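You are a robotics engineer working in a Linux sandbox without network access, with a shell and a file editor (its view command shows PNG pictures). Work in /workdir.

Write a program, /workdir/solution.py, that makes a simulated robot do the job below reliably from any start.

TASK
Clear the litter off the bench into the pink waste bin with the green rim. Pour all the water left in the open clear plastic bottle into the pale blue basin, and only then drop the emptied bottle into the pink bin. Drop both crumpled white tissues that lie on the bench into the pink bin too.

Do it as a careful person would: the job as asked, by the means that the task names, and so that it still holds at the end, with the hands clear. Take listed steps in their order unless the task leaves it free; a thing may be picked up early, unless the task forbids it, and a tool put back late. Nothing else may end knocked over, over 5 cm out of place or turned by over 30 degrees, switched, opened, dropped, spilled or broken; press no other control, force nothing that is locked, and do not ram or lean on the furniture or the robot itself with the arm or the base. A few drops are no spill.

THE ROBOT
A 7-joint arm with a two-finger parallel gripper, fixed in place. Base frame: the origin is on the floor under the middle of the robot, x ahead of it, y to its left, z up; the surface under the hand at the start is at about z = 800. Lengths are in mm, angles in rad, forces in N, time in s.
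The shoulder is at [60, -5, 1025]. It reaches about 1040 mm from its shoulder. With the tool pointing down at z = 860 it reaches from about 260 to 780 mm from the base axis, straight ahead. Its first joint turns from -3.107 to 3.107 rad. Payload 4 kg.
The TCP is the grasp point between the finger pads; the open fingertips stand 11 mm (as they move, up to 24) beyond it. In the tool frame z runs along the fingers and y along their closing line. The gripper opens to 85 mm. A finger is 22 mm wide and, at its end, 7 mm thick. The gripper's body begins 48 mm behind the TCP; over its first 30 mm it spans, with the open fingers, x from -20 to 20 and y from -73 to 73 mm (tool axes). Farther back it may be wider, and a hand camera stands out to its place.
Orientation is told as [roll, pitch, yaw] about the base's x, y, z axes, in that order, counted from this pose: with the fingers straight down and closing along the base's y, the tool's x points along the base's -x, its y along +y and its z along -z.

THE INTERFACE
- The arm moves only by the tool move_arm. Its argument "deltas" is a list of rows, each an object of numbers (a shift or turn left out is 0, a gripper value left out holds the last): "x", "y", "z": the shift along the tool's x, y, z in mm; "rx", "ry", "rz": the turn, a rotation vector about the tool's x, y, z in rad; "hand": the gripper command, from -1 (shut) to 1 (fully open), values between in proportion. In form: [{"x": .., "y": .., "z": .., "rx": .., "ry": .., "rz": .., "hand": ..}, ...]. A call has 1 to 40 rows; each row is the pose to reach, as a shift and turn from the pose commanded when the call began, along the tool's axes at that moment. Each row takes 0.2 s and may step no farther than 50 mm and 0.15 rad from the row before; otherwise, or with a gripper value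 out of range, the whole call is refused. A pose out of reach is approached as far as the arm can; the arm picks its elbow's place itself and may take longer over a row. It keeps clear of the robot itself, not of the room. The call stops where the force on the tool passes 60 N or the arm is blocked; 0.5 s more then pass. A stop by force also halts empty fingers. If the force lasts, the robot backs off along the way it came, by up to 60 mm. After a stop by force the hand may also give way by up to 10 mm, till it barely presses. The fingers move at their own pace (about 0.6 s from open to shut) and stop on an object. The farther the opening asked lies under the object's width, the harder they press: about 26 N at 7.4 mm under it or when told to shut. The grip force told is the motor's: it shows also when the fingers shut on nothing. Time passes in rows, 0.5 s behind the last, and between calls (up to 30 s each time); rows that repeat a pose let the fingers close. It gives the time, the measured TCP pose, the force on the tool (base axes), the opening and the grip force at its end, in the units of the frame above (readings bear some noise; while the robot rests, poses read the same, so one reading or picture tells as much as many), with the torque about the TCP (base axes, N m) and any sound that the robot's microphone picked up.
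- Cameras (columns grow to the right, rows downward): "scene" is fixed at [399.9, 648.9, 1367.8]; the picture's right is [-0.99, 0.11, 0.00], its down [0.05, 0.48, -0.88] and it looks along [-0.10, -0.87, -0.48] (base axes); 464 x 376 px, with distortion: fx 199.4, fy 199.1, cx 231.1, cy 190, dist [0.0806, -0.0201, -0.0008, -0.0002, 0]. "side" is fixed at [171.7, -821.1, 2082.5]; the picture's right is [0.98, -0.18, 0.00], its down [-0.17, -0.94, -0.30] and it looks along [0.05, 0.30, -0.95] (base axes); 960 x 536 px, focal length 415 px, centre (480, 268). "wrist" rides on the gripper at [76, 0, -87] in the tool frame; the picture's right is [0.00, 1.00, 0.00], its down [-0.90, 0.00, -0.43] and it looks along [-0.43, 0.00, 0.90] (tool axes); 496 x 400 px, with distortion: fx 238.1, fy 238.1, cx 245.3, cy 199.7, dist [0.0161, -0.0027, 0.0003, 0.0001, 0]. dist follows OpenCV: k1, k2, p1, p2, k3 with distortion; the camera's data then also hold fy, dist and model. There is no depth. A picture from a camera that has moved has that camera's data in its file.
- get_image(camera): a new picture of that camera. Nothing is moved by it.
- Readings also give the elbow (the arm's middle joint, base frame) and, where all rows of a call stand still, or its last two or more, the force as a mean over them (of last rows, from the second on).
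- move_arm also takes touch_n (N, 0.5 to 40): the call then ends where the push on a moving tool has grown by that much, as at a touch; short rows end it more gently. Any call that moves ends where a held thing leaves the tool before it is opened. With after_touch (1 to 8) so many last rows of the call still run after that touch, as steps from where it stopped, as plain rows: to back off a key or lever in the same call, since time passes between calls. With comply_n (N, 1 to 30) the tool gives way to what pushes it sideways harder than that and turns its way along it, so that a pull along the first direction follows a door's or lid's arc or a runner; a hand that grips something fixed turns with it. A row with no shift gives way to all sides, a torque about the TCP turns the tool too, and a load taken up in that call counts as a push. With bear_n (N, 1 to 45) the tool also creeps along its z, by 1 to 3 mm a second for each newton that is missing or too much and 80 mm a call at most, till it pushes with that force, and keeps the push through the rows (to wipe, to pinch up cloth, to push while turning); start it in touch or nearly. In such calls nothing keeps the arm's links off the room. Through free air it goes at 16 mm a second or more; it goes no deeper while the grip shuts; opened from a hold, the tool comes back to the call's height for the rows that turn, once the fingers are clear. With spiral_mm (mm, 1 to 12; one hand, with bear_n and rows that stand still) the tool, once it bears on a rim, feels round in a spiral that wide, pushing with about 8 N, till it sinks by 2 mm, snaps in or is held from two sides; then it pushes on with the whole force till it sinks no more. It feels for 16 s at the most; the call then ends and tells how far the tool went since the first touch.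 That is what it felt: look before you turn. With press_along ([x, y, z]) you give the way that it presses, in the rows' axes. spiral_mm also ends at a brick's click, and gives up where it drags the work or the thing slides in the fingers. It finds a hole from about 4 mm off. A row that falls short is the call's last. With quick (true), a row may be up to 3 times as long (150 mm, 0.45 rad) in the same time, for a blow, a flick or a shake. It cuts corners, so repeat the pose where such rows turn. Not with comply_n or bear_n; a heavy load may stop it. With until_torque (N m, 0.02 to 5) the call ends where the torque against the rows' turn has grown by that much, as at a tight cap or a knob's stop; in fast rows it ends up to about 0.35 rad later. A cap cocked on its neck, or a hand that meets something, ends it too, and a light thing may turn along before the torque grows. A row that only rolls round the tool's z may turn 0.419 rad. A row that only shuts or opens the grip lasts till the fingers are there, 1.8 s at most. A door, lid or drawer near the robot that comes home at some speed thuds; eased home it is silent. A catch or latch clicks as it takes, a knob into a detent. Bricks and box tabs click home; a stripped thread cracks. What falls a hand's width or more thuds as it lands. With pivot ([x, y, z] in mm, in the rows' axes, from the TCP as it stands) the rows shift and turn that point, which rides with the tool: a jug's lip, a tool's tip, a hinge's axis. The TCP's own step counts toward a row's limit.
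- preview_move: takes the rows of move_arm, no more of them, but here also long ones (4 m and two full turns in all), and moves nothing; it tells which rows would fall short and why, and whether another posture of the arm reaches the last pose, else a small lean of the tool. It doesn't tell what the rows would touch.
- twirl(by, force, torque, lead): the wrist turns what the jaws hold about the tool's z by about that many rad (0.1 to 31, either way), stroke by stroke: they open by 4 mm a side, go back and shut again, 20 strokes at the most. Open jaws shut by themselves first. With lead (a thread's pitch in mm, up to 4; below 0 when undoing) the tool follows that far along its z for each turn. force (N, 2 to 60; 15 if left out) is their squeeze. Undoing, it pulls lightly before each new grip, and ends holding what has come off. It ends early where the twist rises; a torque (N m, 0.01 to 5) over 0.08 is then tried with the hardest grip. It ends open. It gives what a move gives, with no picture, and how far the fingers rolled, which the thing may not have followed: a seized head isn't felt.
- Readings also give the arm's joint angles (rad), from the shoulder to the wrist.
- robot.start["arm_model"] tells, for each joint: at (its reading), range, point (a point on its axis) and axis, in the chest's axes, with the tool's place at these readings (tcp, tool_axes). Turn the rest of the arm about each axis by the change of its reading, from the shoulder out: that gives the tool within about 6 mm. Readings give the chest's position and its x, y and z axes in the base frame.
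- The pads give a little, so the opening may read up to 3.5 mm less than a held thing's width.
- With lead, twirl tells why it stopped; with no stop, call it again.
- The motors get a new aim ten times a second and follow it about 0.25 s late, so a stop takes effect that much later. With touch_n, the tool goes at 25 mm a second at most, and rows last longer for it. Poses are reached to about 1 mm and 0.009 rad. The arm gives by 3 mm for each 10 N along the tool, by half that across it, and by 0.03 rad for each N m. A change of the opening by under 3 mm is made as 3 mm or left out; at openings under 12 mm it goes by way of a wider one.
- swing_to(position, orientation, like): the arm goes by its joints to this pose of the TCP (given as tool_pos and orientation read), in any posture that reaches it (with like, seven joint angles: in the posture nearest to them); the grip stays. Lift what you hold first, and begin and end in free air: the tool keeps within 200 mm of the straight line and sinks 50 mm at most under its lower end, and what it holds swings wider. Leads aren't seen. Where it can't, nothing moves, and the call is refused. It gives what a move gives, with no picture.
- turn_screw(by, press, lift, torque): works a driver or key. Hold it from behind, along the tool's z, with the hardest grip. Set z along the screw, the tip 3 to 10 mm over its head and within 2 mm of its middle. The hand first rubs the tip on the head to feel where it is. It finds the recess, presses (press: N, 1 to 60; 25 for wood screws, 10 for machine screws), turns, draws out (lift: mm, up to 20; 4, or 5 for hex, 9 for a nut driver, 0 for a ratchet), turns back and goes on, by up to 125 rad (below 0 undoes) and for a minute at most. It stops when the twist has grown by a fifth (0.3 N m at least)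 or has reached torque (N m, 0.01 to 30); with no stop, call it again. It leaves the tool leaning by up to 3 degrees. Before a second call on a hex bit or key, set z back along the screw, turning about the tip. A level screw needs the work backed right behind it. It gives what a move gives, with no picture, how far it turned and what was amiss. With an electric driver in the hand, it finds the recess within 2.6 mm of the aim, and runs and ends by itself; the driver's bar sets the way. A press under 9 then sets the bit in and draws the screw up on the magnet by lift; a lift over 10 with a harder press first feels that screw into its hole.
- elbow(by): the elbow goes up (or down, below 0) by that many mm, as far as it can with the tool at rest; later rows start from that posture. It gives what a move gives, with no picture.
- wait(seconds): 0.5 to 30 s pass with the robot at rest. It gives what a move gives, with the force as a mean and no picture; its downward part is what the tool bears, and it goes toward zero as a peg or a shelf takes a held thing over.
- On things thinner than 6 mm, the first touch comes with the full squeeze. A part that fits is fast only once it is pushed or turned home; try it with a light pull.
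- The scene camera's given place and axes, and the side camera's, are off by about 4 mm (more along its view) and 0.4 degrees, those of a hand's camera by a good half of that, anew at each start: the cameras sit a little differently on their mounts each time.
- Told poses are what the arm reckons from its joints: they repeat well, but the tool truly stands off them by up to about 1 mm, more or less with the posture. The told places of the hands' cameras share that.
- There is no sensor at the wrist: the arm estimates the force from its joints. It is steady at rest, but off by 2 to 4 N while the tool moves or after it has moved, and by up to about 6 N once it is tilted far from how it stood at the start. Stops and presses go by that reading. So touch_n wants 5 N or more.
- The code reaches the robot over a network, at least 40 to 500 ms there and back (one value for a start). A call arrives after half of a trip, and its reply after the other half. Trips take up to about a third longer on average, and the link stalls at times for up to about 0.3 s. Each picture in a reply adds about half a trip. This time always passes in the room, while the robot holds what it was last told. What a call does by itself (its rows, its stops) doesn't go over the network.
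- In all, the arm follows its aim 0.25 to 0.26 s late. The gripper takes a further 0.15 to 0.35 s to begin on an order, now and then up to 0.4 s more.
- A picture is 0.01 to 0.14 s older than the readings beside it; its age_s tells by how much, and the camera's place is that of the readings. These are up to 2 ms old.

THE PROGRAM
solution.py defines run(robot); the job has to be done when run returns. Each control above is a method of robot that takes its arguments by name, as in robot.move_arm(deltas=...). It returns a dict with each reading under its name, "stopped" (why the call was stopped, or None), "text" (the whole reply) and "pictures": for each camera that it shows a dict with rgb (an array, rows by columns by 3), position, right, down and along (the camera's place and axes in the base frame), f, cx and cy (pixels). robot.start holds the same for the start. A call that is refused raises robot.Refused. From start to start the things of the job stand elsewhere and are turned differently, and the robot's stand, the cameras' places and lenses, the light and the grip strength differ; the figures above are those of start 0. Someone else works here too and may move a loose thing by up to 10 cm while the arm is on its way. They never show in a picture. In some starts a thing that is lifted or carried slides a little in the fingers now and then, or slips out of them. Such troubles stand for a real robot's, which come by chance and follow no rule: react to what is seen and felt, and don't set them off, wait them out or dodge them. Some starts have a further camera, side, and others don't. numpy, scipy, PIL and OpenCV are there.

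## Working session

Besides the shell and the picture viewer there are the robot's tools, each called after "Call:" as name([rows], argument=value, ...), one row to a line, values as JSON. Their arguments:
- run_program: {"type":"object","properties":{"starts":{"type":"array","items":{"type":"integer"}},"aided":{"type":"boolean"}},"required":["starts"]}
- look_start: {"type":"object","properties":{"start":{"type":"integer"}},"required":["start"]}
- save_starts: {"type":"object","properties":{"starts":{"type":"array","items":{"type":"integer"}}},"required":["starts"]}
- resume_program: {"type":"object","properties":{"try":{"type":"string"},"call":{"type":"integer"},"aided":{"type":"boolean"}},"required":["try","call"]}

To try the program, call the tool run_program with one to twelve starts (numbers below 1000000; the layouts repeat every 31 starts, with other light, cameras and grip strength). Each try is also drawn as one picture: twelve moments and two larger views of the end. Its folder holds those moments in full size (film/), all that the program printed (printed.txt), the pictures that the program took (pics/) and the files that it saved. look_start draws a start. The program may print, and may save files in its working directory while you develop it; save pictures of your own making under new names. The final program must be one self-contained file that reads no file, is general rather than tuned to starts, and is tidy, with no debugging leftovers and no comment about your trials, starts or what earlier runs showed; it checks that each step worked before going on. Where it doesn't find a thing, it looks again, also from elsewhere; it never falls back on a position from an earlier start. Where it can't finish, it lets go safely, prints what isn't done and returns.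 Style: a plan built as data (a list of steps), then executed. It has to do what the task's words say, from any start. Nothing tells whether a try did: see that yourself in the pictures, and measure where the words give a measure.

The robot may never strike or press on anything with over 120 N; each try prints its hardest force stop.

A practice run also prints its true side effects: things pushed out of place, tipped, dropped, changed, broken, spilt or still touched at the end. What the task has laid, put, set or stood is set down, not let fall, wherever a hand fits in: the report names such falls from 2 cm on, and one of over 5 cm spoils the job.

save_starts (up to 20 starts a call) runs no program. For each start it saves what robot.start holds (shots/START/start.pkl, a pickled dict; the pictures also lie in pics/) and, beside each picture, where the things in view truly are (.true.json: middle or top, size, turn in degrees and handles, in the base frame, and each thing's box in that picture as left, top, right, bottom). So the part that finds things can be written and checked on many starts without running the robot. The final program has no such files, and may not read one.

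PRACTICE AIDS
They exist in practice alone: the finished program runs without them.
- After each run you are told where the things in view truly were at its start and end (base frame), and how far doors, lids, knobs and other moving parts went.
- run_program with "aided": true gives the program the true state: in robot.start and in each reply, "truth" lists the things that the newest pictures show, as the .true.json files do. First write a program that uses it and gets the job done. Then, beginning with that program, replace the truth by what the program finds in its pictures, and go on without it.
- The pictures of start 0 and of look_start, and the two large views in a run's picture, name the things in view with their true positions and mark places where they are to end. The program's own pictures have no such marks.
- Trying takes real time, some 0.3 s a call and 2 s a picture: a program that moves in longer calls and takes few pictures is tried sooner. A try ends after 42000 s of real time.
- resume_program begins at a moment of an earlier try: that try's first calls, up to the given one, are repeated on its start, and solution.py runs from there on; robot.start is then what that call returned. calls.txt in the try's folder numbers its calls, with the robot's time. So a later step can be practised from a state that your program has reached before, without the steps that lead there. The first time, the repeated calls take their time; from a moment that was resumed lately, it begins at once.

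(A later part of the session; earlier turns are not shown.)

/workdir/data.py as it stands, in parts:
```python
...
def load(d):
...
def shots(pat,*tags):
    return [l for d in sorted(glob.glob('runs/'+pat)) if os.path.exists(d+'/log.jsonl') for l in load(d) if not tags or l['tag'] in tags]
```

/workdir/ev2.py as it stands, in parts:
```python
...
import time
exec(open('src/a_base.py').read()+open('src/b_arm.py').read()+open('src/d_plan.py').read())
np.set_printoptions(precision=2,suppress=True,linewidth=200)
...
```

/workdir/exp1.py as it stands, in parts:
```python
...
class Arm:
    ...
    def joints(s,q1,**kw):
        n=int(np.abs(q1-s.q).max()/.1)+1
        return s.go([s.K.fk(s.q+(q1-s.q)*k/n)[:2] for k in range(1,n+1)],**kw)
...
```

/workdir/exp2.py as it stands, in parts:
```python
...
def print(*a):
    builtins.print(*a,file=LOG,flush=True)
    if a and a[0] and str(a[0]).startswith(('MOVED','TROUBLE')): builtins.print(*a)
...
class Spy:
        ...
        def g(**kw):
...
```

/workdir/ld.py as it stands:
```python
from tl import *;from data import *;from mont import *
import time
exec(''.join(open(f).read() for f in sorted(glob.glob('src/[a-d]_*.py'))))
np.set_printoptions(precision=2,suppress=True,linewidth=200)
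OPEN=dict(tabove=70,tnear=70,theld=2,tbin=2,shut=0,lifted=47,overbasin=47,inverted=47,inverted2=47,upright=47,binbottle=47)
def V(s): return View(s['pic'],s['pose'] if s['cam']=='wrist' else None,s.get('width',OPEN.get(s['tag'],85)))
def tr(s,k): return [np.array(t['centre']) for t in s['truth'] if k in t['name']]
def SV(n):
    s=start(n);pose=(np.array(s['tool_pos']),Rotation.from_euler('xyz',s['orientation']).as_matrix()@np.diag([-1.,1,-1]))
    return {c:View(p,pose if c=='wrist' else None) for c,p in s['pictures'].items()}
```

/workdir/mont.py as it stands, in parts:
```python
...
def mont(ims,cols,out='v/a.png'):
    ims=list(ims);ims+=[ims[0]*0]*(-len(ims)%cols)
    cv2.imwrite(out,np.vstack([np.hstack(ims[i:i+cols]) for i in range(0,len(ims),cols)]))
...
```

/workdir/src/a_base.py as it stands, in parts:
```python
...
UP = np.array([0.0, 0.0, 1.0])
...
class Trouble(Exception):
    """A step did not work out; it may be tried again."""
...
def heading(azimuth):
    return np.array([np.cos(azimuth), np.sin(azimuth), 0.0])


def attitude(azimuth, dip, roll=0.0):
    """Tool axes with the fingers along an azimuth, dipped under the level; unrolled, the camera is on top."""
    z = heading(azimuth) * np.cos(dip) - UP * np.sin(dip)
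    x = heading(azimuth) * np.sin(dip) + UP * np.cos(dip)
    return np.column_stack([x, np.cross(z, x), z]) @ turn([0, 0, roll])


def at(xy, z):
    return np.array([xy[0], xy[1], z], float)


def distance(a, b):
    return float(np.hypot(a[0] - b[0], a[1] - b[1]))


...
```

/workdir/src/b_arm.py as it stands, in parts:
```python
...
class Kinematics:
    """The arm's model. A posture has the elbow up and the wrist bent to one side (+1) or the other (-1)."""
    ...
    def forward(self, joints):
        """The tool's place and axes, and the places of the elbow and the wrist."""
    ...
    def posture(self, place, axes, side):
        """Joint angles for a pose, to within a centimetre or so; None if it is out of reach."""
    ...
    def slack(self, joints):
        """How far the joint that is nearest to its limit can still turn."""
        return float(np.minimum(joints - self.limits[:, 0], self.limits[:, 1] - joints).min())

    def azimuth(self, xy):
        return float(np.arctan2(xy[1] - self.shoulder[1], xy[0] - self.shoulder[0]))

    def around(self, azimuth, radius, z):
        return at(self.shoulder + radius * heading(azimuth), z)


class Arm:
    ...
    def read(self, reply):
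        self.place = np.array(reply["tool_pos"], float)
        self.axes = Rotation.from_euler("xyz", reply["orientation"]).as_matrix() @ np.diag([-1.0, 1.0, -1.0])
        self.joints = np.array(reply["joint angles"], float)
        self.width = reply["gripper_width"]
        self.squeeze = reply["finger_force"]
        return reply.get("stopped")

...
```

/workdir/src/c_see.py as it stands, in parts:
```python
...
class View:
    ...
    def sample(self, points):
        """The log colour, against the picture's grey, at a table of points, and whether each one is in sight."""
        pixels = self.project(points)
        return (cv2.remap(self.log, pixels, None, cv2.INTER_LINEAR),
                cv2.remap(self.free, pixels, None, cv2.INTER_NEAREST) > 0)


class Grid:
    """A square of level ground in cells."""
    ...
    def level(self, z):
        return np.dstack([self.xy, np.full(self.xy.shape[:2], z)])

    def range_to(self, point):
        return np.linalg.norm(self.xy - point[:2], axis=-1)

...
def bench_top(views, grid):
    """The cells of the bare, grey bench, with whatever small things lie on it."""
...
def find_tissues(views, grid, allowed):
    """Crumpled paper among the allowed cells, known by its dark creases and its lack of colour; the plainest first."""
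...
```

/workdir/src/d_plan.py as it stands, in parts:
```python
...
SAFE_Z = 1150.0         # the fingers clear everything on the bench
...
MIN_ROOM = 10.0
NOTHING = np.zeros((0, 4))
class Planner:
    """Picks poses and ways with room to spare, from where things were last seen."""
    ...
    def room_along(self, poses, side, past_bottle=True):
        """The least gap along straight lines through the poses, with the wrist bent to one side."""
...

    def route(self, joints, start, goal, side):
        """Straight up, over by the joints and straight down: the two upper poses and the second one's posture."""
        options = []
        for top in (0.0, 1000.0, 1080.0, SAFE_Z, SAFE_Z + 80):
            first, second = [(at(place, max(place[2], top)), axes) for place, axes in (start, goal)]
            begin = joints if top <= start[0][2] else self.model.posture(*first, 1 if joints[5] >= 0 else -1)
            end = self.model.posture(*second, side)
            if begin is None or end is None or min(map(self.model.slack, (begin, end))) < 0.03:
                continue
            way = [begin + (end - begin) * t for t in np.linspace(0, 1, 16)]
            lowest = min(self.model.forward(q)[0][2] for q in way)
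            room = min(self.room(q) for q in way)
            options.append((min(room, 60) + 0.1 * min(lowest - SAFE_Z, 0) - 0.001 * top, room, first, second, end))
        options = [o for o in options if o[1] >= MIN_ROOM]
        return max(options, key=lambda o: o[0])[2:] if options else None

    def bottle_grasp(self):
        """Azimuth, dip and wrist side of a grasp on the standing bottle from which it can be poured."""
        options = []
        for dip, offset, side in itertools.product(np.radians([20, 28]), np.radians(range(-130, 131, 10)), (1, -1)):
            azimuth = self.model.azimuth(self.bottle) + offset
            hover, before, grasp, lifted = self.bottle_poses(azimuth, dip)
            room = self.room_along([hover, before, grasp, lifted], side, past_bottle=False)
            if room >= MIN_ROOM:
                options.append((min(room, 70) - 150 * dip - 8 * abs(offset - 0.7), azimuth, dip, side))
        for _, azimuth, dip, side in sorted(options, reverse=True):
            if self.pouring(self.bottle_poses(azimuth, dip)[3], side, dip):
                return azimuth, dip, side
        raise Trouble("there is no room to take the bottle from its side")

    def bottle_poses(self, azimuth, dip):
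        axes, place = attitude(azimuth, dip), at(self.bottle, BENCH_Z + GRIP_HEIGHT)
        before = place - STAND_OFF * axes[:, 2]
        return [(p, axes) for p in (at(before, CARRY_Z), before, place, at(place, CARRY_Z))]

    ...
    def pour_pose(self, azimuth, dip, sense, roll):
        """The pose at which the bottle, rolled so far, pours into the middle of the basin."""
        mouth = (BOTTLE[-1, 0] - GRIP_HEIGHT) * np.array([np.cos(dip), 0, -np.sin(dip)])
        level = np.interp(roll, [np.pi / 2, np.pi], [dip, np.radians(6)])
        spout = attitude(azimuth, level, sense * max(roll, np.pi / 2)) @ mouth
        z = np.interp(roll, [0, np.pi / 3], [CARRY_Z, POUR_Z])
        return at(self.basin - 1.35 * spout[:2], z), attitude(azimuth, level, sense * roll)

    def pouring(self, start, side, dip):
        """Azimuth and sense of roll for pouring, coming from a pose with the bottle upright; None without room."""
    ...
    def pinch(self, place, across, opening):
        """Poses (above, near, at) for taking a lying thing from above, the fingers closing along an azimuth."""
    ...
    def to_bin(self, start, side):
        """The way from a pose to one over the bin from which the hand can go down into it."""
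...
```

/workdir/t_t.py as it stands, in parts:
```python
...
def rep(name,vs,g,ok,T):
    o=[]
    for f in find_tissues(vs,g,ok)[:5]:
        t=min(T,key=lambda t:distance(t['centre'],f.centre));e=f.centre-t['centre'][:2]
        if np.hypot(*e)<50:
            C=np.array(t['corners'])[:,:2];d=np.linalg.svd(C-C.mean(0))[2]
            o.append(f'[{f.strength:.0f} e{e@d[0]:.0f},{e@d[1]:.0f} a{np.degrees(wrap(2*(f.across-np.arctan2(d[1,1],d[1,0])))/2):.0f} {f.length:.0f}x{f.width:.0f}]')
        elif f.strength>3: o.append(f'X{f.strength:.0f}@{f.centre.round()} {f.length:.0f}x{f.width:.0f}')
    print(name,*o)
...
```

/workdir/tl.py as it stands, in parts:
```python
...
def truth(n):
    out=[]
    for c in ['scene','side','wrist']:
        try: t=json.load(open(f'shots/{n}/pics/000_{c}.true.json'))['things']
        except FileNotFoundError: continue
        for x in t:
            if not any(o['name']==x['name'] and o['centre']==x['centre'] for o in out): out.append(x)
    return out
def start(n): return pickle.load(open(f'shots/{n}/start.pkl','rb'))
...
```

View /workdir/v/a.png

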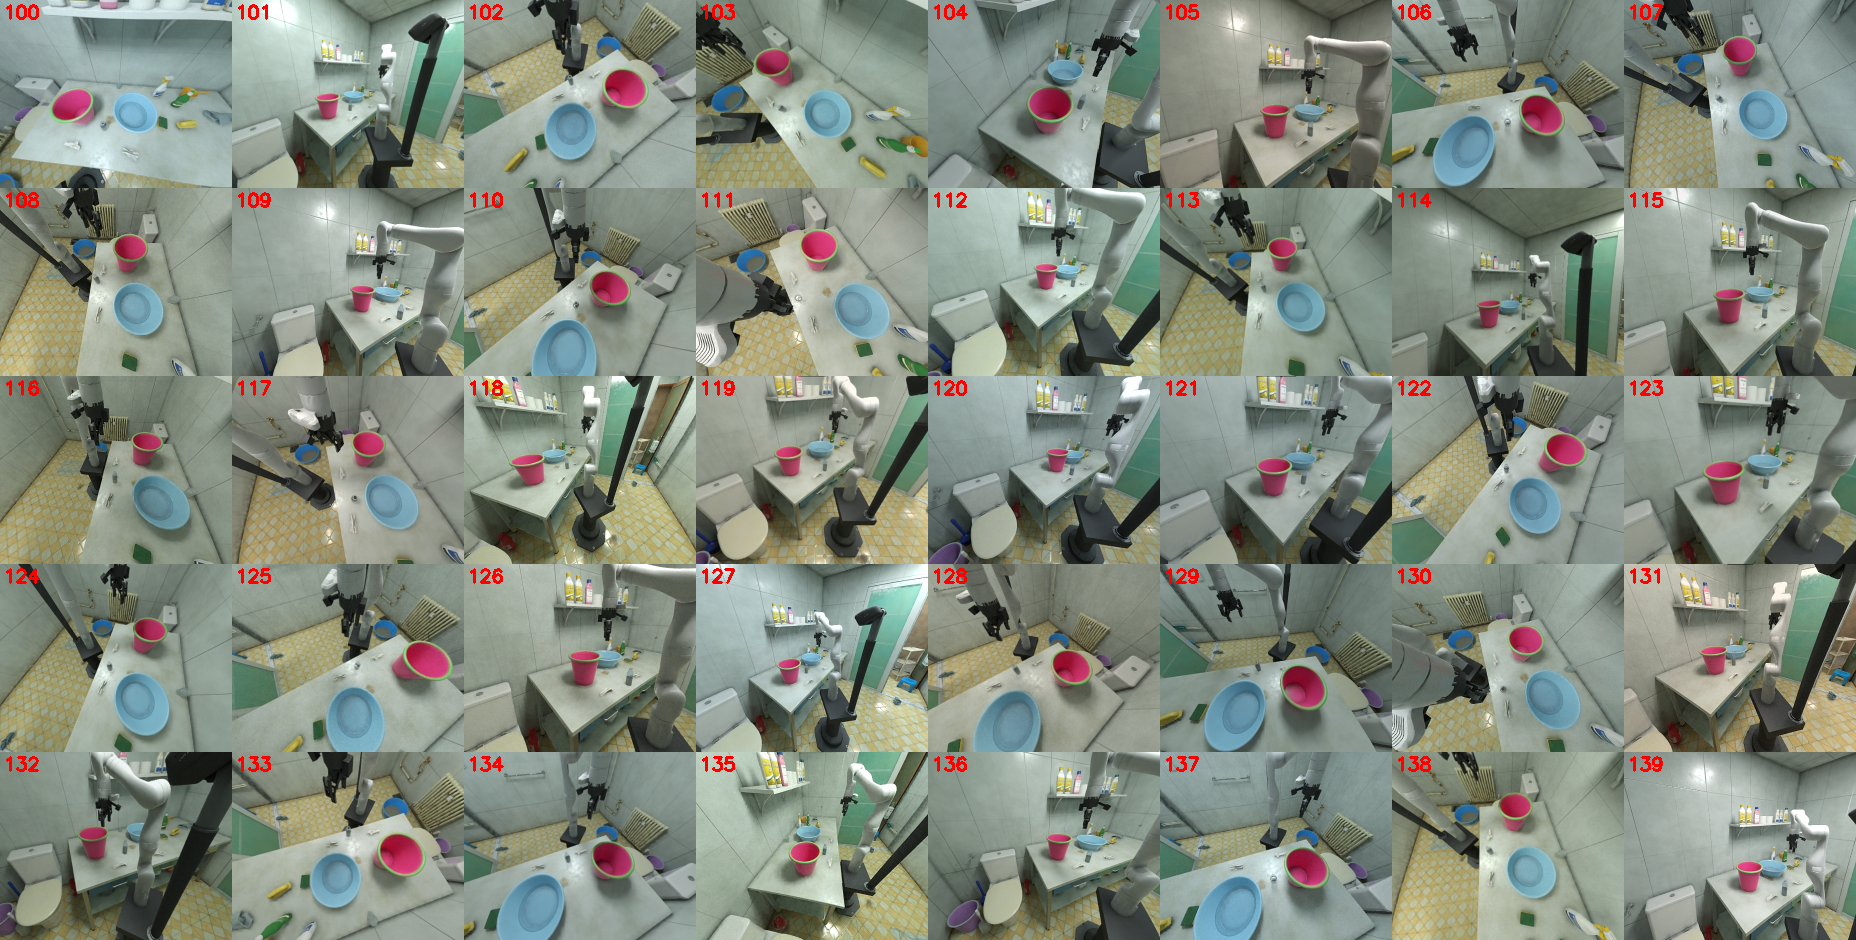

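```bash
cd /workdir && cat > m2.py <<'EOF'
from ld import *
import sys
S=shots(sys.argv[1],*sys.argv[4:]);w=int(sys.argv[3]);ims=[]
for s in S:
    im=cv2.resize(s['pic']['rgb'][:,:,::-1],(w,w*400//496),interpolation=cv2.INTER_AREA);cv2.putText(im,s['run'][9:]+' '+s['tag']+' '+s['file'].split('/')[-1][:3],(3,18),0,.6,(0,0,255),2);ims.append(im)
mont(ims,int(sys.argv[2]))
EOF
python3 m2.py 005_start13 6 330; cat runs/005_start13/out.txt | cut -c1-200 | head -60
```

```text
1  swing 5.0 [389.5, -291.8, 1220.0] [-0.69  0.35  0.07  0.86 -0.02  1.93 -2.83] [-0.73  0.35  0.    0.86  0.    1.93 -2.85] 85.1 0.1  
3 survey swing 7.5 [206.4, -414.5, 1219.8] [-1.2   0.35  0.06  0.86 -0.03  1.93 -2.82] [-1.23  0.35  0.    0.86  0.    1.93 -2.85] 85.1 0.1  
5 survey swing 10.2 [-12.3, -434.3, 1219.7] [-1.7   0.35  0.08  0.86 -0.04  1.93 -2.82] [-1.74  0.35  0.    0.86  0.    1.93 -2.85] 85.1 0.1  
7 survey swing 25.8 [242.3, -493.8, 1150.2] [-1.8   0.41  0.    1.69 -1.27  1.4   2.07] [-1.8   0.4   0.    1.69 -1.27  1.4   2.06] 85.1 0.0  
8 survey move_ 27.1 [242.9, -492.7, 1069.9] [-1.8   0.52  0.01  1.81 -1.31  1.33  2.29]  85.1 0.1  
10 hover move_ 29.1 [243.1, -493.6, 902.8] [-1.81  0.86 -0.01  1.89 -1.43  1.25  2.73]  85.1 0.1  
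12 before move_ 31.0 [316.4, -511.5, 876.8] [-1.67  0.93 -0.06  1.86 -1.59  1.14  2.77]  85.1 0.0  
{'name': 'empty water bottle', 'centre': [316.0, -511.0, 879.0], 'size': [50.0, 50.0, 158.0], 'yaw': 13.0, 'tilt': 0, 'foot_top_z': [800.0, 958.0]}
14 between move_ 33.3 [315.7, -511.4, 876.7] [-1.68  0.93 -0.06  1.87 -1.59  1.14  2.77]  47.7 7.5  
15 between move_ 36.0 [316.7, -511.2, 1069.1] [-1.65  0.53 -0.02  1.78 -1.41  1.2   2.25]  47.7 7.9  
{'name': 'empty water bottle', 'centre': [317.0, -511.0, 1072.0], 'size': [50.0, 50.0, 158.0], 'yaw': 14.0, 'tilt': 0, 'foot_top_z': [993.0, 1151.0]} [ 316.7 -511.2 1069.1]
17 lifted move_ 40.5 [273.5, -762.8, 1071.4] [-1.23  0.64  0.22  1.57 -2.42  0.4   2.42]  47.7 7.9  
{'name': 'empty water bottle', 'centre': [274.0, -763.0, 1073.0], 'size': [50.0, 50.0, 158.0], 'yaw': -41.0, 'tilt': 0, 'foot_top_z': [994.0, 1152.0]} [ 273.5 -762.8 1071.4]
19 overbasin move_ 49.6 [267.6, -780.7, 1025.3] [-1.57  0.79 -0.29  1.58 -2.88  0.48  1.07]  47.7 7.6  
20 overbasin move_ 52.5 [202.7, -809.7, 1024.0] [-1.93  1.   -0.72  1.54 -2.79  0.57  0.53]  47.7 7.4  
None
{'name': 'empty water bottle', 'centre': [203.0, -809.0, 1022.0], 'size': [50.0, 50.0, 158.0], 'yaw': -99.0, 'tilt': 151, 'foot_top_z': [936.0, 1108.0]} [ 202.7 -809.7 1024. ]
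22 inverted wait 55.6 [203.2, -810.0, 1024.7] [-1.92  1.   -0.71  1.54 -2.81  0.58  0.54]  47.7 7.6  
23 inverted move_ 61.6 [275.1, -762.5, 1069.8] [-1.13  0.66  0.39  1.58 -2.33  0.47  2.25]  47.7 6.8  
{'name': 'empty water bottle', 'centre': [275.0, -762.0, 1071.0], 'size': [50.0, 50.0, 158.0], 'yaw': -40.0, 'tilt': 0, 'foot_top_z': [992.0, 1150.0]} [ 275.1 -762.5 1069.8]
25 upright move_ 67.1 [482.8, -375.5, 1177.1] [-0.83  0.52  0.27  0.85 -0.56  1.69  1.28]  47.7 6.8  
{'name': 'empty water bottle', 'centre': [485.0, -375.0, 1178.0], 'size': [50.0, 50.0, 158.0], 'yaw': 54.0, 'tilt': 45, 'foot_top_z': [1098.0, 1257.0]} [ 482.8 -375.5 1177.1]
27 binbottle move_ 69.2 [484.9, -376.5, 1009.6] [-0.82  0.54  0.23  1.35 -0.59  1.21  1.53]  47.7 6.9  
28 binbottle move_ 71.1 [484.8, -376.3, 1009.3] [-0.82  0.54  0.23  1.35 -0.59  1.21  1.53]  85.1 0.2  ['heard: thud']
29 binbottle move_ 72.8 [484.5, -375.5, 1175.2] [-0.84  0.51  0.24  0.87 -0.55  1.66  1.28]  85.1 0.0  
31 binned swing 86.0 [358.5, -323.7, 1150.2] [-0.8   0.3   0.05  1.16 -0.01  1.68 -2.83] [-0.83  0.31  0.    1.16  0.    1.68 -2.85] 85.1 0.1  
32 binned move_ 86.9 [357.4, -321.9, 1120.4] [-0.79  0.3   0.05  1.26 -0.02  1.58 -2.84]  85.1 0.1  
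34 survey2 move_ 88.2 [358.3, -323.2, 1149.0] [-0.79  0.3   0.06  1.16 -0.02  1.67 -2.83]  85.1 0.0  
35 survey2 swing 91.1 [31.3, -439.0, 1150.0] [-1.58  0.3   0.09  1.16 -0.03  1.68 -2.82] [-1.64  0.31  0.    1.16  0.    1.68 -2.85] 85.1 0.0  
36 survey2 move_ 92.0 [32.4, -438.4, 1120.3] [-1.57  0.3   0.1   1.26 -0.03  1.58 -2.82]  85.1 0.0  
38 survey2 swing 105.8 [260.3, -249.1, 1100.6] [-1.08  0.02 -0.19  1.67  0.01  1.45  1.53] [-0.89  0.02  0.    1.67 -0.    1.46  1.53] 85.1 0.1  
39 survey2 move_ 107.8 [260.3, -249.2, 1100.5] [-1.08  0.02 -0.19  1.67  0.01  1.45  1.53]  70.1 0.1  
41 tabove move_ 109.8 [260.1, -248.3, 935.7] [-1.04  0.18 -0.17  2.06  0.04  0.91  1.49]  70.1 0.0  
43 tnear move_ 112.2 [259.4, -248.8, 826.8] [-1.    0.41 -0.13  2.22  0.11  0.51  1.42]  70.1 0.0  
44 tnear move_ 115.2 [259.9, -248.7, 826.9] [-1.01  0.41 -0.14  2.22  0.1   0.51  1.43]  1.9 22.9  
45 tnear move_ 117.8 [260.7, -248.0, 1100.4] [-1.03  0.02 -0.14  1.67  0.01  1.45  1.52]  1.9 22.5  
47 theld move_ 121.9 [485.4, -376.1, 1173.1] [-0.85  0.58 -0.2   0.67  0.03  1.75  1.28]  1.9 22.8  
49 tbin move_ 124.1 [485.3, -377.0, 1010.4] [-0.9   0.55 -0.21  1.26  0.02  1.19  1.3 ]  1.9 22.8  
50 tbin move_ 126.6 [485.4, -376.7, 1010.2] [-0.9   0.55 -0.21  1.26  0.02  1.19  1.3 ]  84.8 0.0  
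51 tbin move_ 128.4 [484.3, -376.3, 1174.4] [-0.85  0.56 -0.2   0.7   0.02  1.73  1.29]  84.8 0.1  
53 tbinned swing 132.8 [-51.0, -551.7, 1100.5] [-1.77  0.64  0.01  0.77 -0.01  1.73  2.39] [-1.77  0.64  0.    0.78 -0.    1.72  2.39] 84.8 0.1  
54 tbinned move_ 134.7 [-51.0, -551.6, 1100.6] [-1.77  0.65  0.01  0.77 -0.01  1.73  2.39]  70.1 0.0  
56 tabove move_ 136.8 [-51.4, -552.3, 936.2] [-1.77  0.69 -0.    1.22  0.01  1.23  2.39]  70.1 0.1  
58 tnear move_ 139.1 [-50.7, -552.3, 826.0] [-1.78  0.81 -0.01  1.37  0.01  0.96  2.39]  70.1 0.1  
59 tnear move_ 145.4 [-50.8, -552.2, 826.3] [-1.78  0.81 -0.01  1.37  0.01  0.96  2.39]  2.4 6.5  
60 tnear move_ 148.1 [-51.6, -552.7, 1100.1] [-1.78  0.65 -0.01  0.76  0.    1.73  2.38]  2.4 7.2  
62 theld move_ 153.3 [484.2, -375.5, 1174.8] [-0.84  0.56 -0.18  0.69  0.01  1.74  1.29]  2.4 7.3  
64 tbin move_ 155.4 [485.9, -375.9, 1010.4] [-0.91  0.55 -0.22  1.26  0.02  1.19  1.3 ]  2.4 7.0  
65 tbin move_ 158.1 [486.0, -375.4, 1010.0] [-0.91  0.55 -0.22  1.26  0.02  1.19  1.3 ]  85.1 0.1  
66 tbin move_ 159.9 [484.8, -375.4, 1174.8] [-0.86  0.56 -0.21  0.7   0.03  1.73  1.29]  85.1 0.2  
68 tbinned move_ 162.5 [484.8, -375.4, 1174.9] [-0.86  0.56 -0.21  0.7   0.03  1.73  1.29]  0.0 18.7  
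70 shut move_ 165.2 [484.8, -375.4, 1174.9] [-0.86  0.56 -0.21  0.7   0.03  1.73  1.29]  85.1 0.0  
```

View /workdir/v/a.png

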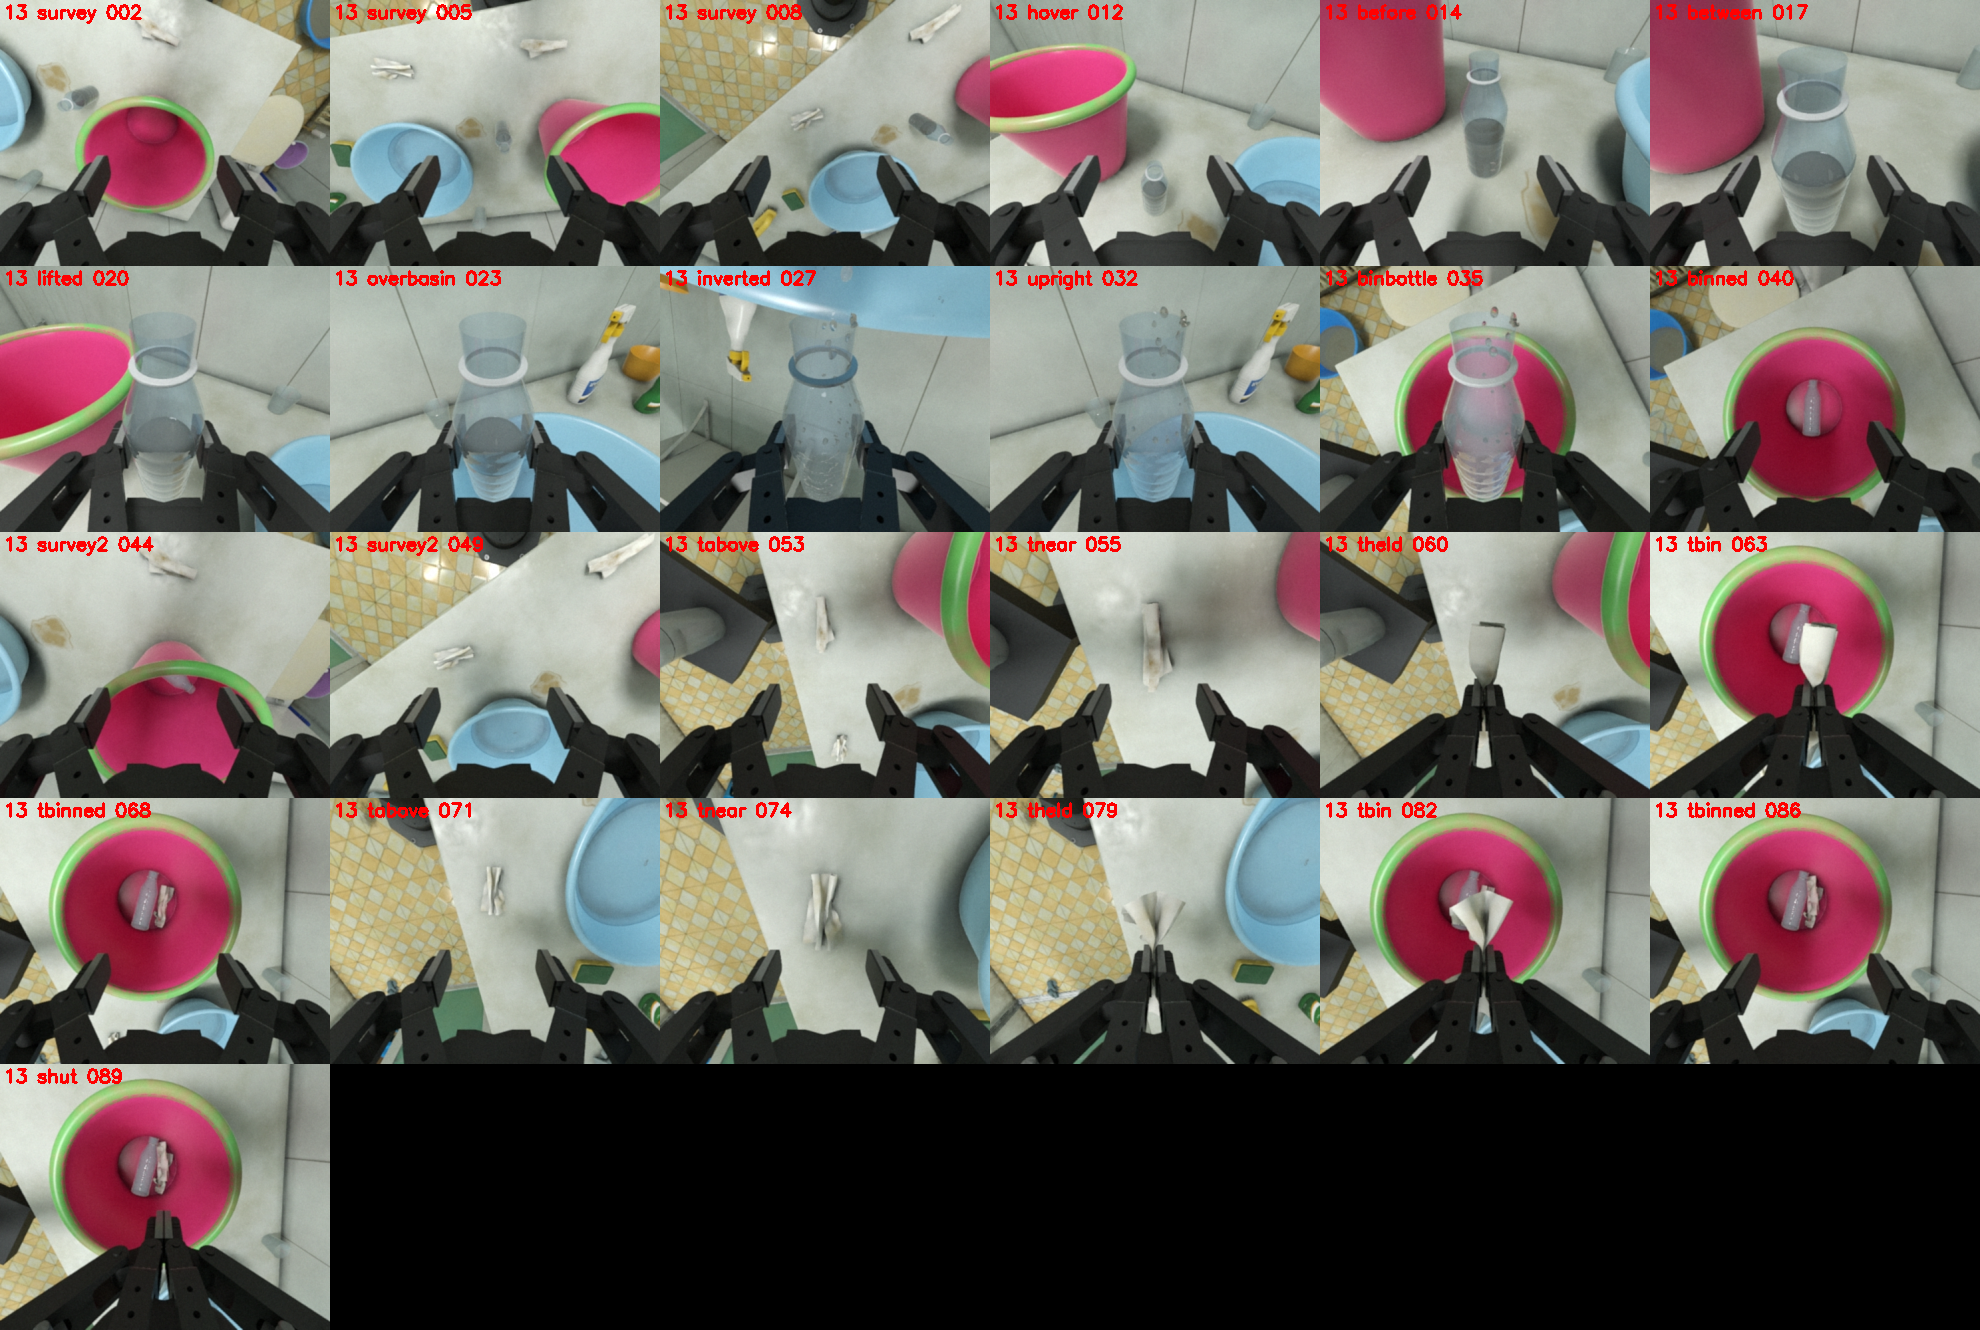

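```bash
cd /workdir && cat > t_t2.py <<'EOF'
from ld import *
import sys
ims=[]
for d in sys.argv[2:]:
    L=load(glob.glob('runs/'+d)[0]);S=[s for s in L if s['tag']==sys.argv[1]][:3]
    G=lambda k:[x for s in S for x in tr(s,k)][0]
    vs=[V(s) for s in S];g=Grid((60,0),780,2.);r=g.range_to(np.array([60,0]))
    ok=bench_top(vs,g)&(r<780)&(r>170)
    F=find_tissues(vs,g,ok)
    for v in vs:
        log,seen=v.sample(g.level(810));im=np.clip(np.exp(log)*170,0,255).astype(np.uint8)[:,:,::-1].copy();im[~seen]=0
        cs,_=cv2.findContours(ok.astype(np.uint8),cv2.RETR_LIST,cv2.CHAIN_APPROX_NONE);cv2.drawContours(im,cs,-1,(255,0,0),1)
        for f in F:
            if f.strength>25:
                p=((f.centre-g.xy[0,0])/2).astype(int);cv2.circle(im,tuple(map(int,p)),35,(0,0,255),1);cv2.putText(im,f'{f.strength:.0f}',(int(p[0])-60,int(p[1])-30),0,.6,(0,0,255),2)
        ims.append(im[::-1][:, 180:].copy()[::-1])
mont(ims,3)
EOF
python3 t_t2.py survey 005_start58 005_start10
```

```text
(no output)
```

View /workdir/v/a.png

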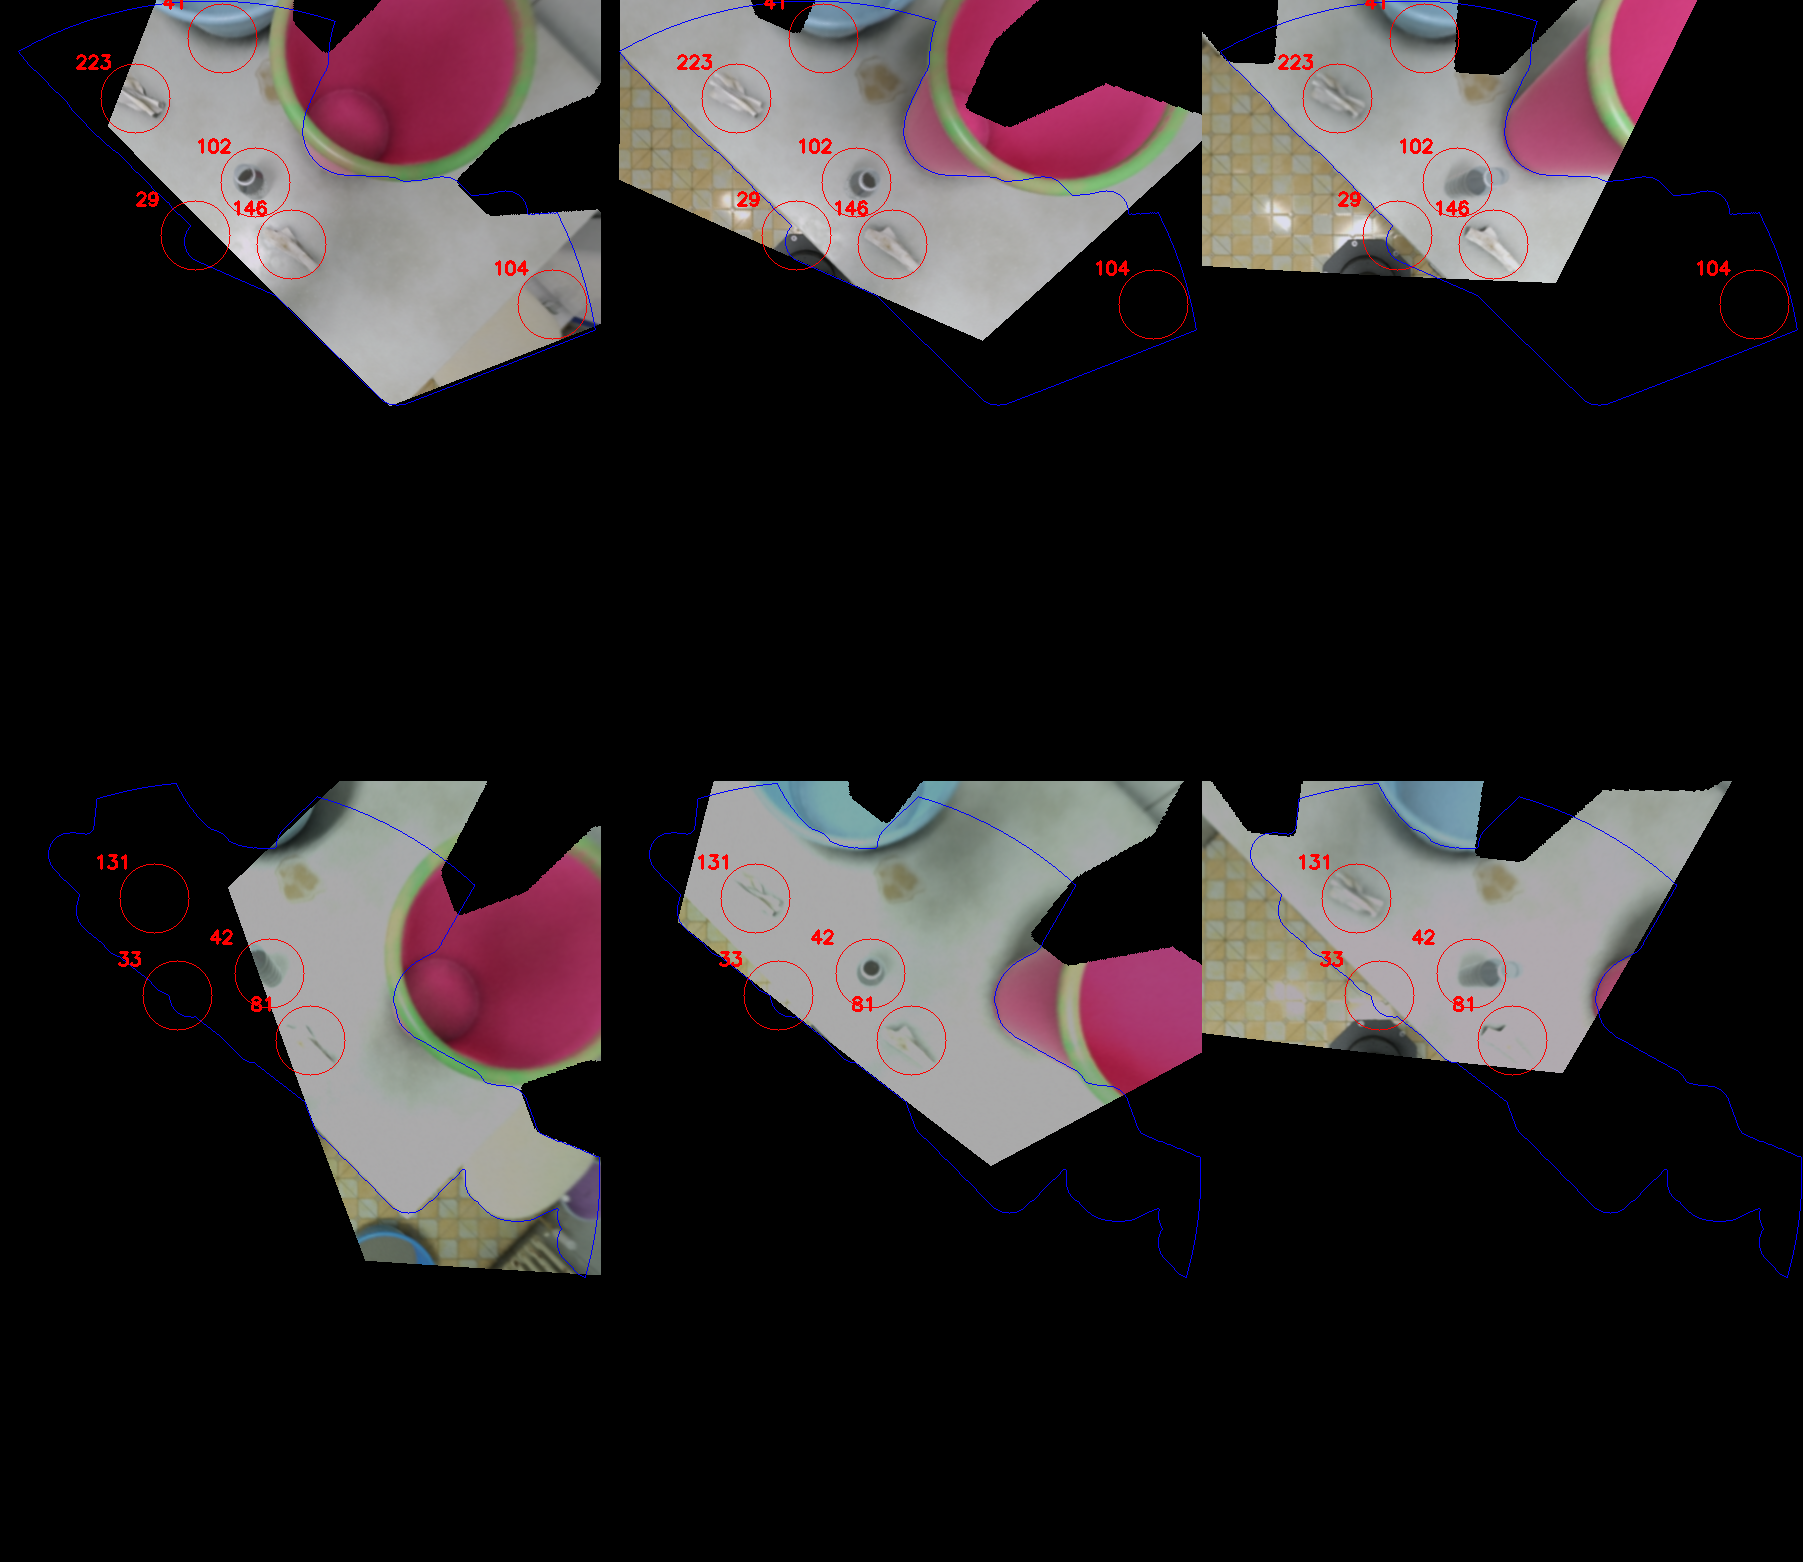

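```bash
cd /workdir && python3 - <<'EOF'
import re
p='src/d_plan.py';s=open(p).read()
old=s[s.index('    def route(self'):s.index('    def bottle_grasp')]
new='''    def route(self, joints, start, goal, side):
        """Straight up, over by the joints and straight down: the two upper poses and the postures after the first."""
        options = []
        for top in (0.0, 1000.0, 1080.0, SAFE_Z, SAFE_Z + 80):
            first, second = [(at(place, max(place[2], top)), axes) for place, axes in (start, goal)]
            begin = joints if top <= start[0][2] else self.model.posture(*first, 1 if joints[5] >= 0 else -1)
            end = self.model.posture(*second, side)
            if begin is None or end is None or self.model.slack(end) < 0.03:
                continue
            middle = (begin + end) / 2
            stretched = np.array([middle[0], 0.0, 0.0, 1.9, middle[4], middle[5] / 2, middle[6]])
            for postures in ([end], [stretched, end]):
                way = [a + (b - a) * t for a, b in zip([begin, *postures], postures) for t in np.linspace(0.05, 1, 14)]
                lowest = min(self.model.forward(q)[0][2] for q in way)
                room = min(self.room(q) for q in way)
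                if room >= MIN_ROOM:
                    merit = min(room, 60) + 0.1 * min(lowest - SAFE_Z, 0) - 0.001 * top - 15 * len(postures)
                    options.append((merit, len(options), first, second, postures))
        if not options:
            raise Trouble("there is no free way for the arm")
        return max(options)[2:]

'''
s=s.replace(old,new);open(p,'w').write(s)
EOF
cat > ev3.py <<'EOF'
from ld import *
import sys
rng=np.random.default_rng(int(sys.argv[1]));amp=float(sys.argv[2])
bad=0
for n in range(31):
    s0=start(n);K=Kinematics(s0);T=truth(n); g=lambda k:[np.array(t['centre'][:2]) for t in T if k in t['name']]
    P=Planner(K);P.bottle,P.basin,P.bin=g('bottle')[0],g('basin')[0],g('bin')[0]
    def jig(p,ra,rb):
        for _ in range(100):
            q=p+amp*rng.uniform(.4,1)*heading(rng.uniform(0,7))[:2]
            if distance(q,P.bin)>ra and distance(q,P.basin)>rb and distance(q,K.shoulder)>220: return q
        return p
    P.bottle=jig(P.bottle,160,230)
    q=np.array(s0['joint angles']);pose=K.forward(q)[:2];log=[];t0=time.time()
    def travel(goal,side):
        global q,pose
        f,s,ps=P.route(q,pose,goal,side);log.append(f'{len(ps)}/{s[0][2]:.0f}');pose=goal;q=K.posture(*goal,side)
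    def survey(z):
        a1,a0=K.azimuth(P.bin),K.azimuth(P.basin)
        for az in (a1,(a0+a1)/2-.15,a0-.3): travel((K.around(az,440,z),attitude(az,np.radians(90),2.85)),1)
    try:
        survey(1220);log=[]
        az,dip,side=P.bottle_grasp();ps=P.bottle_poses(az,dip);travel(ps[0],side);log.append(f'dip{np.degrees(dip):.0f} s{side} r{P.room_along(ps,side,False):.0f}')
        paz,sense=P.pouring(ps[3],side,dip);P.bottle=None;P.load=np.array([[*(attitude(0,dip).T@UP*h),25] for h in (-55,0,60)])
        w=P.to_bin(P.pour_pose(paz,dip,sense,0),side);P.load=NOTHING;pose=w[-1];q=K.posture(*pose,side)
        survey(1120);log.append('|')
        for t in T:
            if 'tissue' in t['name']:
                C=np.array(t['corners'])[:,:2];d=np.linalg.svd(C-C.mean(0))[2][1]
                ps=P.pinch(at(jig(np.array(t['centre'][:2]),150,200),800),np.arctan2(d[1],d[0]),70);travel(ps[0],1)
                w=P.to_bin(ps[0],1);pose=w[-1];q=K.posture(*pose,1)
        survey(1120)
        if len(sys.argv)>3: print(n,*log,f'{time.time()-t0:.0f}s')
    except Trouble as e:
        print(n,'TROUBLE',e,log,P.bottle,None if P.bottle is None else (round(distance(P.bottle,K.shoulder)),round(distance(P.bottle,P.bin)),round(distance(P.bottle,P.basin))))
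EOF
(python3 ev3.py 0 0 v > /tmp/o1 &  python3 ev3.py 1 100 > /tmp/o2; wait); cat /tmp/o1; echo; cat /tmp/o2
```

```text
0 1/1070 dip20 s-1 r44 2/1150 1/1150 1/1150 | 1/1150 1/1100 1/1150 1/1150 1/1150 1s
1 1/1070 dip20 s-1 r44 2/1150 1/1150 1/1150 | 1/1150 1/1100 1/1150 1/1150 1/1150 1s
2 1/1070 dip20 s-1 r44 2/1150 1/1150 1/1150 | 1/1150 1/1100 1/1150 1/1150 1/1150 1s
3 1/1080 dip20 s-1 r44 2/1150 1/1150 1/1150 | 1/1150 1/1150 1/1150 1/1150 1/1150 1s
4 1/1070 dip20 s-1 r44 2/1150 1/1150 1/1150 | 1/1150 1/1100 1/1150 1/1150 1/1150 1s
5 1/1070 dip20 s-1 r44 2/1150 1/1150 1/1150 | 1/1150 1/1100 1/1150 1/1150 1/1150 1s
6 1/1070 dip20 s-1 r44 2/1150 1/1150 1/1150 | 1/1150 1/1100 1/1150 1/1150 1/1150 1s
7 1/1070 dip20 s-1 r40 2/1150 1/1150 1/1150 | 1/1150 1/1100 1/1150 1/1150 1/1150 1s
8 1/1070 dip20 s-1 r44 2/1150 1/1150 1/1150 | 1/1150 1/1150 1/1150 1/1150 1/1150 1s
9 TROUBLE there is no free way for the arm [] [  81. -355.] (355, 394, 397)
10 1/1070 dip20 s-1 r44 2/1150 1/1150 1/1150 | 1/1150 1/1100 1/1150 1/1150 1/1150 1s
11 2/1150 dip20 s-1 r44 2/1150 1/1150 1/1150 | 1/1150 1/1150 1/1150 1/1150 1/1150 2s
12 1/1070 dip20 s-1 r44 2/1150 1/1150 1/1150 | 1/1150 1/1100 1/1150 1/1150 1/1150 2s
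13 1/1150 dip20 s1 r29 1/1150 1/1150 1/1150 | 1/1150 1/1100 1/1150 1/1150 1/1150 2s
14 1/1070 dip20 s-1 r44 2/1150 1/1150 1/1150 | 1/1150 1/1100 1/1150 1/1150 1/1150 1s
15 2/1150 dip20 s-1 r43 2/1150 1/1150 1/1150 | 1/1150 1/1100 1/1150 1/1150 1/1150 1s
16 2/1150 dip20 s-1 r44 2/1150 1/1150 1/1150 | 1/1150 1/1150 1/1150 1/1150 1/1150 1s
17 1/1080 dip20 s-1 r44 2/1150 1/1150 1/1150 | 1/1150 1/1100 1/1150 1/1150 1/1150 1s
18 2/1150 dip20 s-1 r44 2/1150 1/1150 1/1150 | 1/1150 1/1100 1/1150 1/1150 1/1150 1s
19 1/1070 dip20 s-1 r44 2/1150 1/1150 1/1150 | 1/1150 1/1100 1/1150 1/1150 1/1150 1s
20 1/1070 dip20 s-1 r44 2/1150 1/1150 1/1150 | 1/1150 1/1150 1/1150 1/1150 1/1150 1s
21 1/1080 dip20 s-1 r44 2/1150 1/1150 1/1150 | 1/1150 1/1100 1/1150 1/1150 1/1150 1s
22 1/1070 dip20 s-1 r44 2/1150 1/1150 1/1150 | 1/1150 1/1100 1/1150 1/1150 1/1150 1s
23 2/1150 dip20 s-1 r44 2/1150 1/1150 1/1150 | 1/1150 1/1150 1/1150 1/1150 1/1150 1s
24 1/1070 dip20 s-1 r44 2/1150 1/1150 1/1150 | 1/1150 1/1100 1/1150 1/1150 1/1150 1s
25 1/1070 dip20 s-1 r44 2/1150 1/1150 1/1150 | 1/1150 1/1100 1/1150 1/1150 1/1150 1s
26 1/1070 dip20 s-1 r44 2/1150 1/1150 1/1150 | 1/1150 1/1100 1/1150 1/1150 1/1150 1s
27 1/1070 dip20 s-1 r44 2/1150 1/1150 1/1150 | 1/1150 1/1150 1/1150 1/1150 1/1150 1s
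28 2/1150 dip20 s-1 r44 2/1150 1/1150 1/1150 | 1/1150 1/1150 1/1150 1/1150 1/1150 2s
29 1/1070 dip20 s-1 r43 2/1150 1/1150 1/1150 | 1/1150 1/1150 1/1150 1/1150 1/1150 1s
30 1/1070 dip20 s-1 r44 2/1150 1/1150 1/1150 | 1/1150 1/1150 1/1150 1/1150 1/1150 1s

9 TROUBLE there is no free way for the arm [] [ 124.32 -327.18] (333, 357, 417)
13 TROUBLE there is no room to take the bottle from its side [] [ 405.29 -518.57] (623, 163, 348)
17 TROUBLE there is no room to take the bottle from its side [] [ 219.41 -547.69] (570, 263, 242)
27 TROUBLE there is no free way for the arm ['1/1070', 'dip20 s-1 r32'] None None
```

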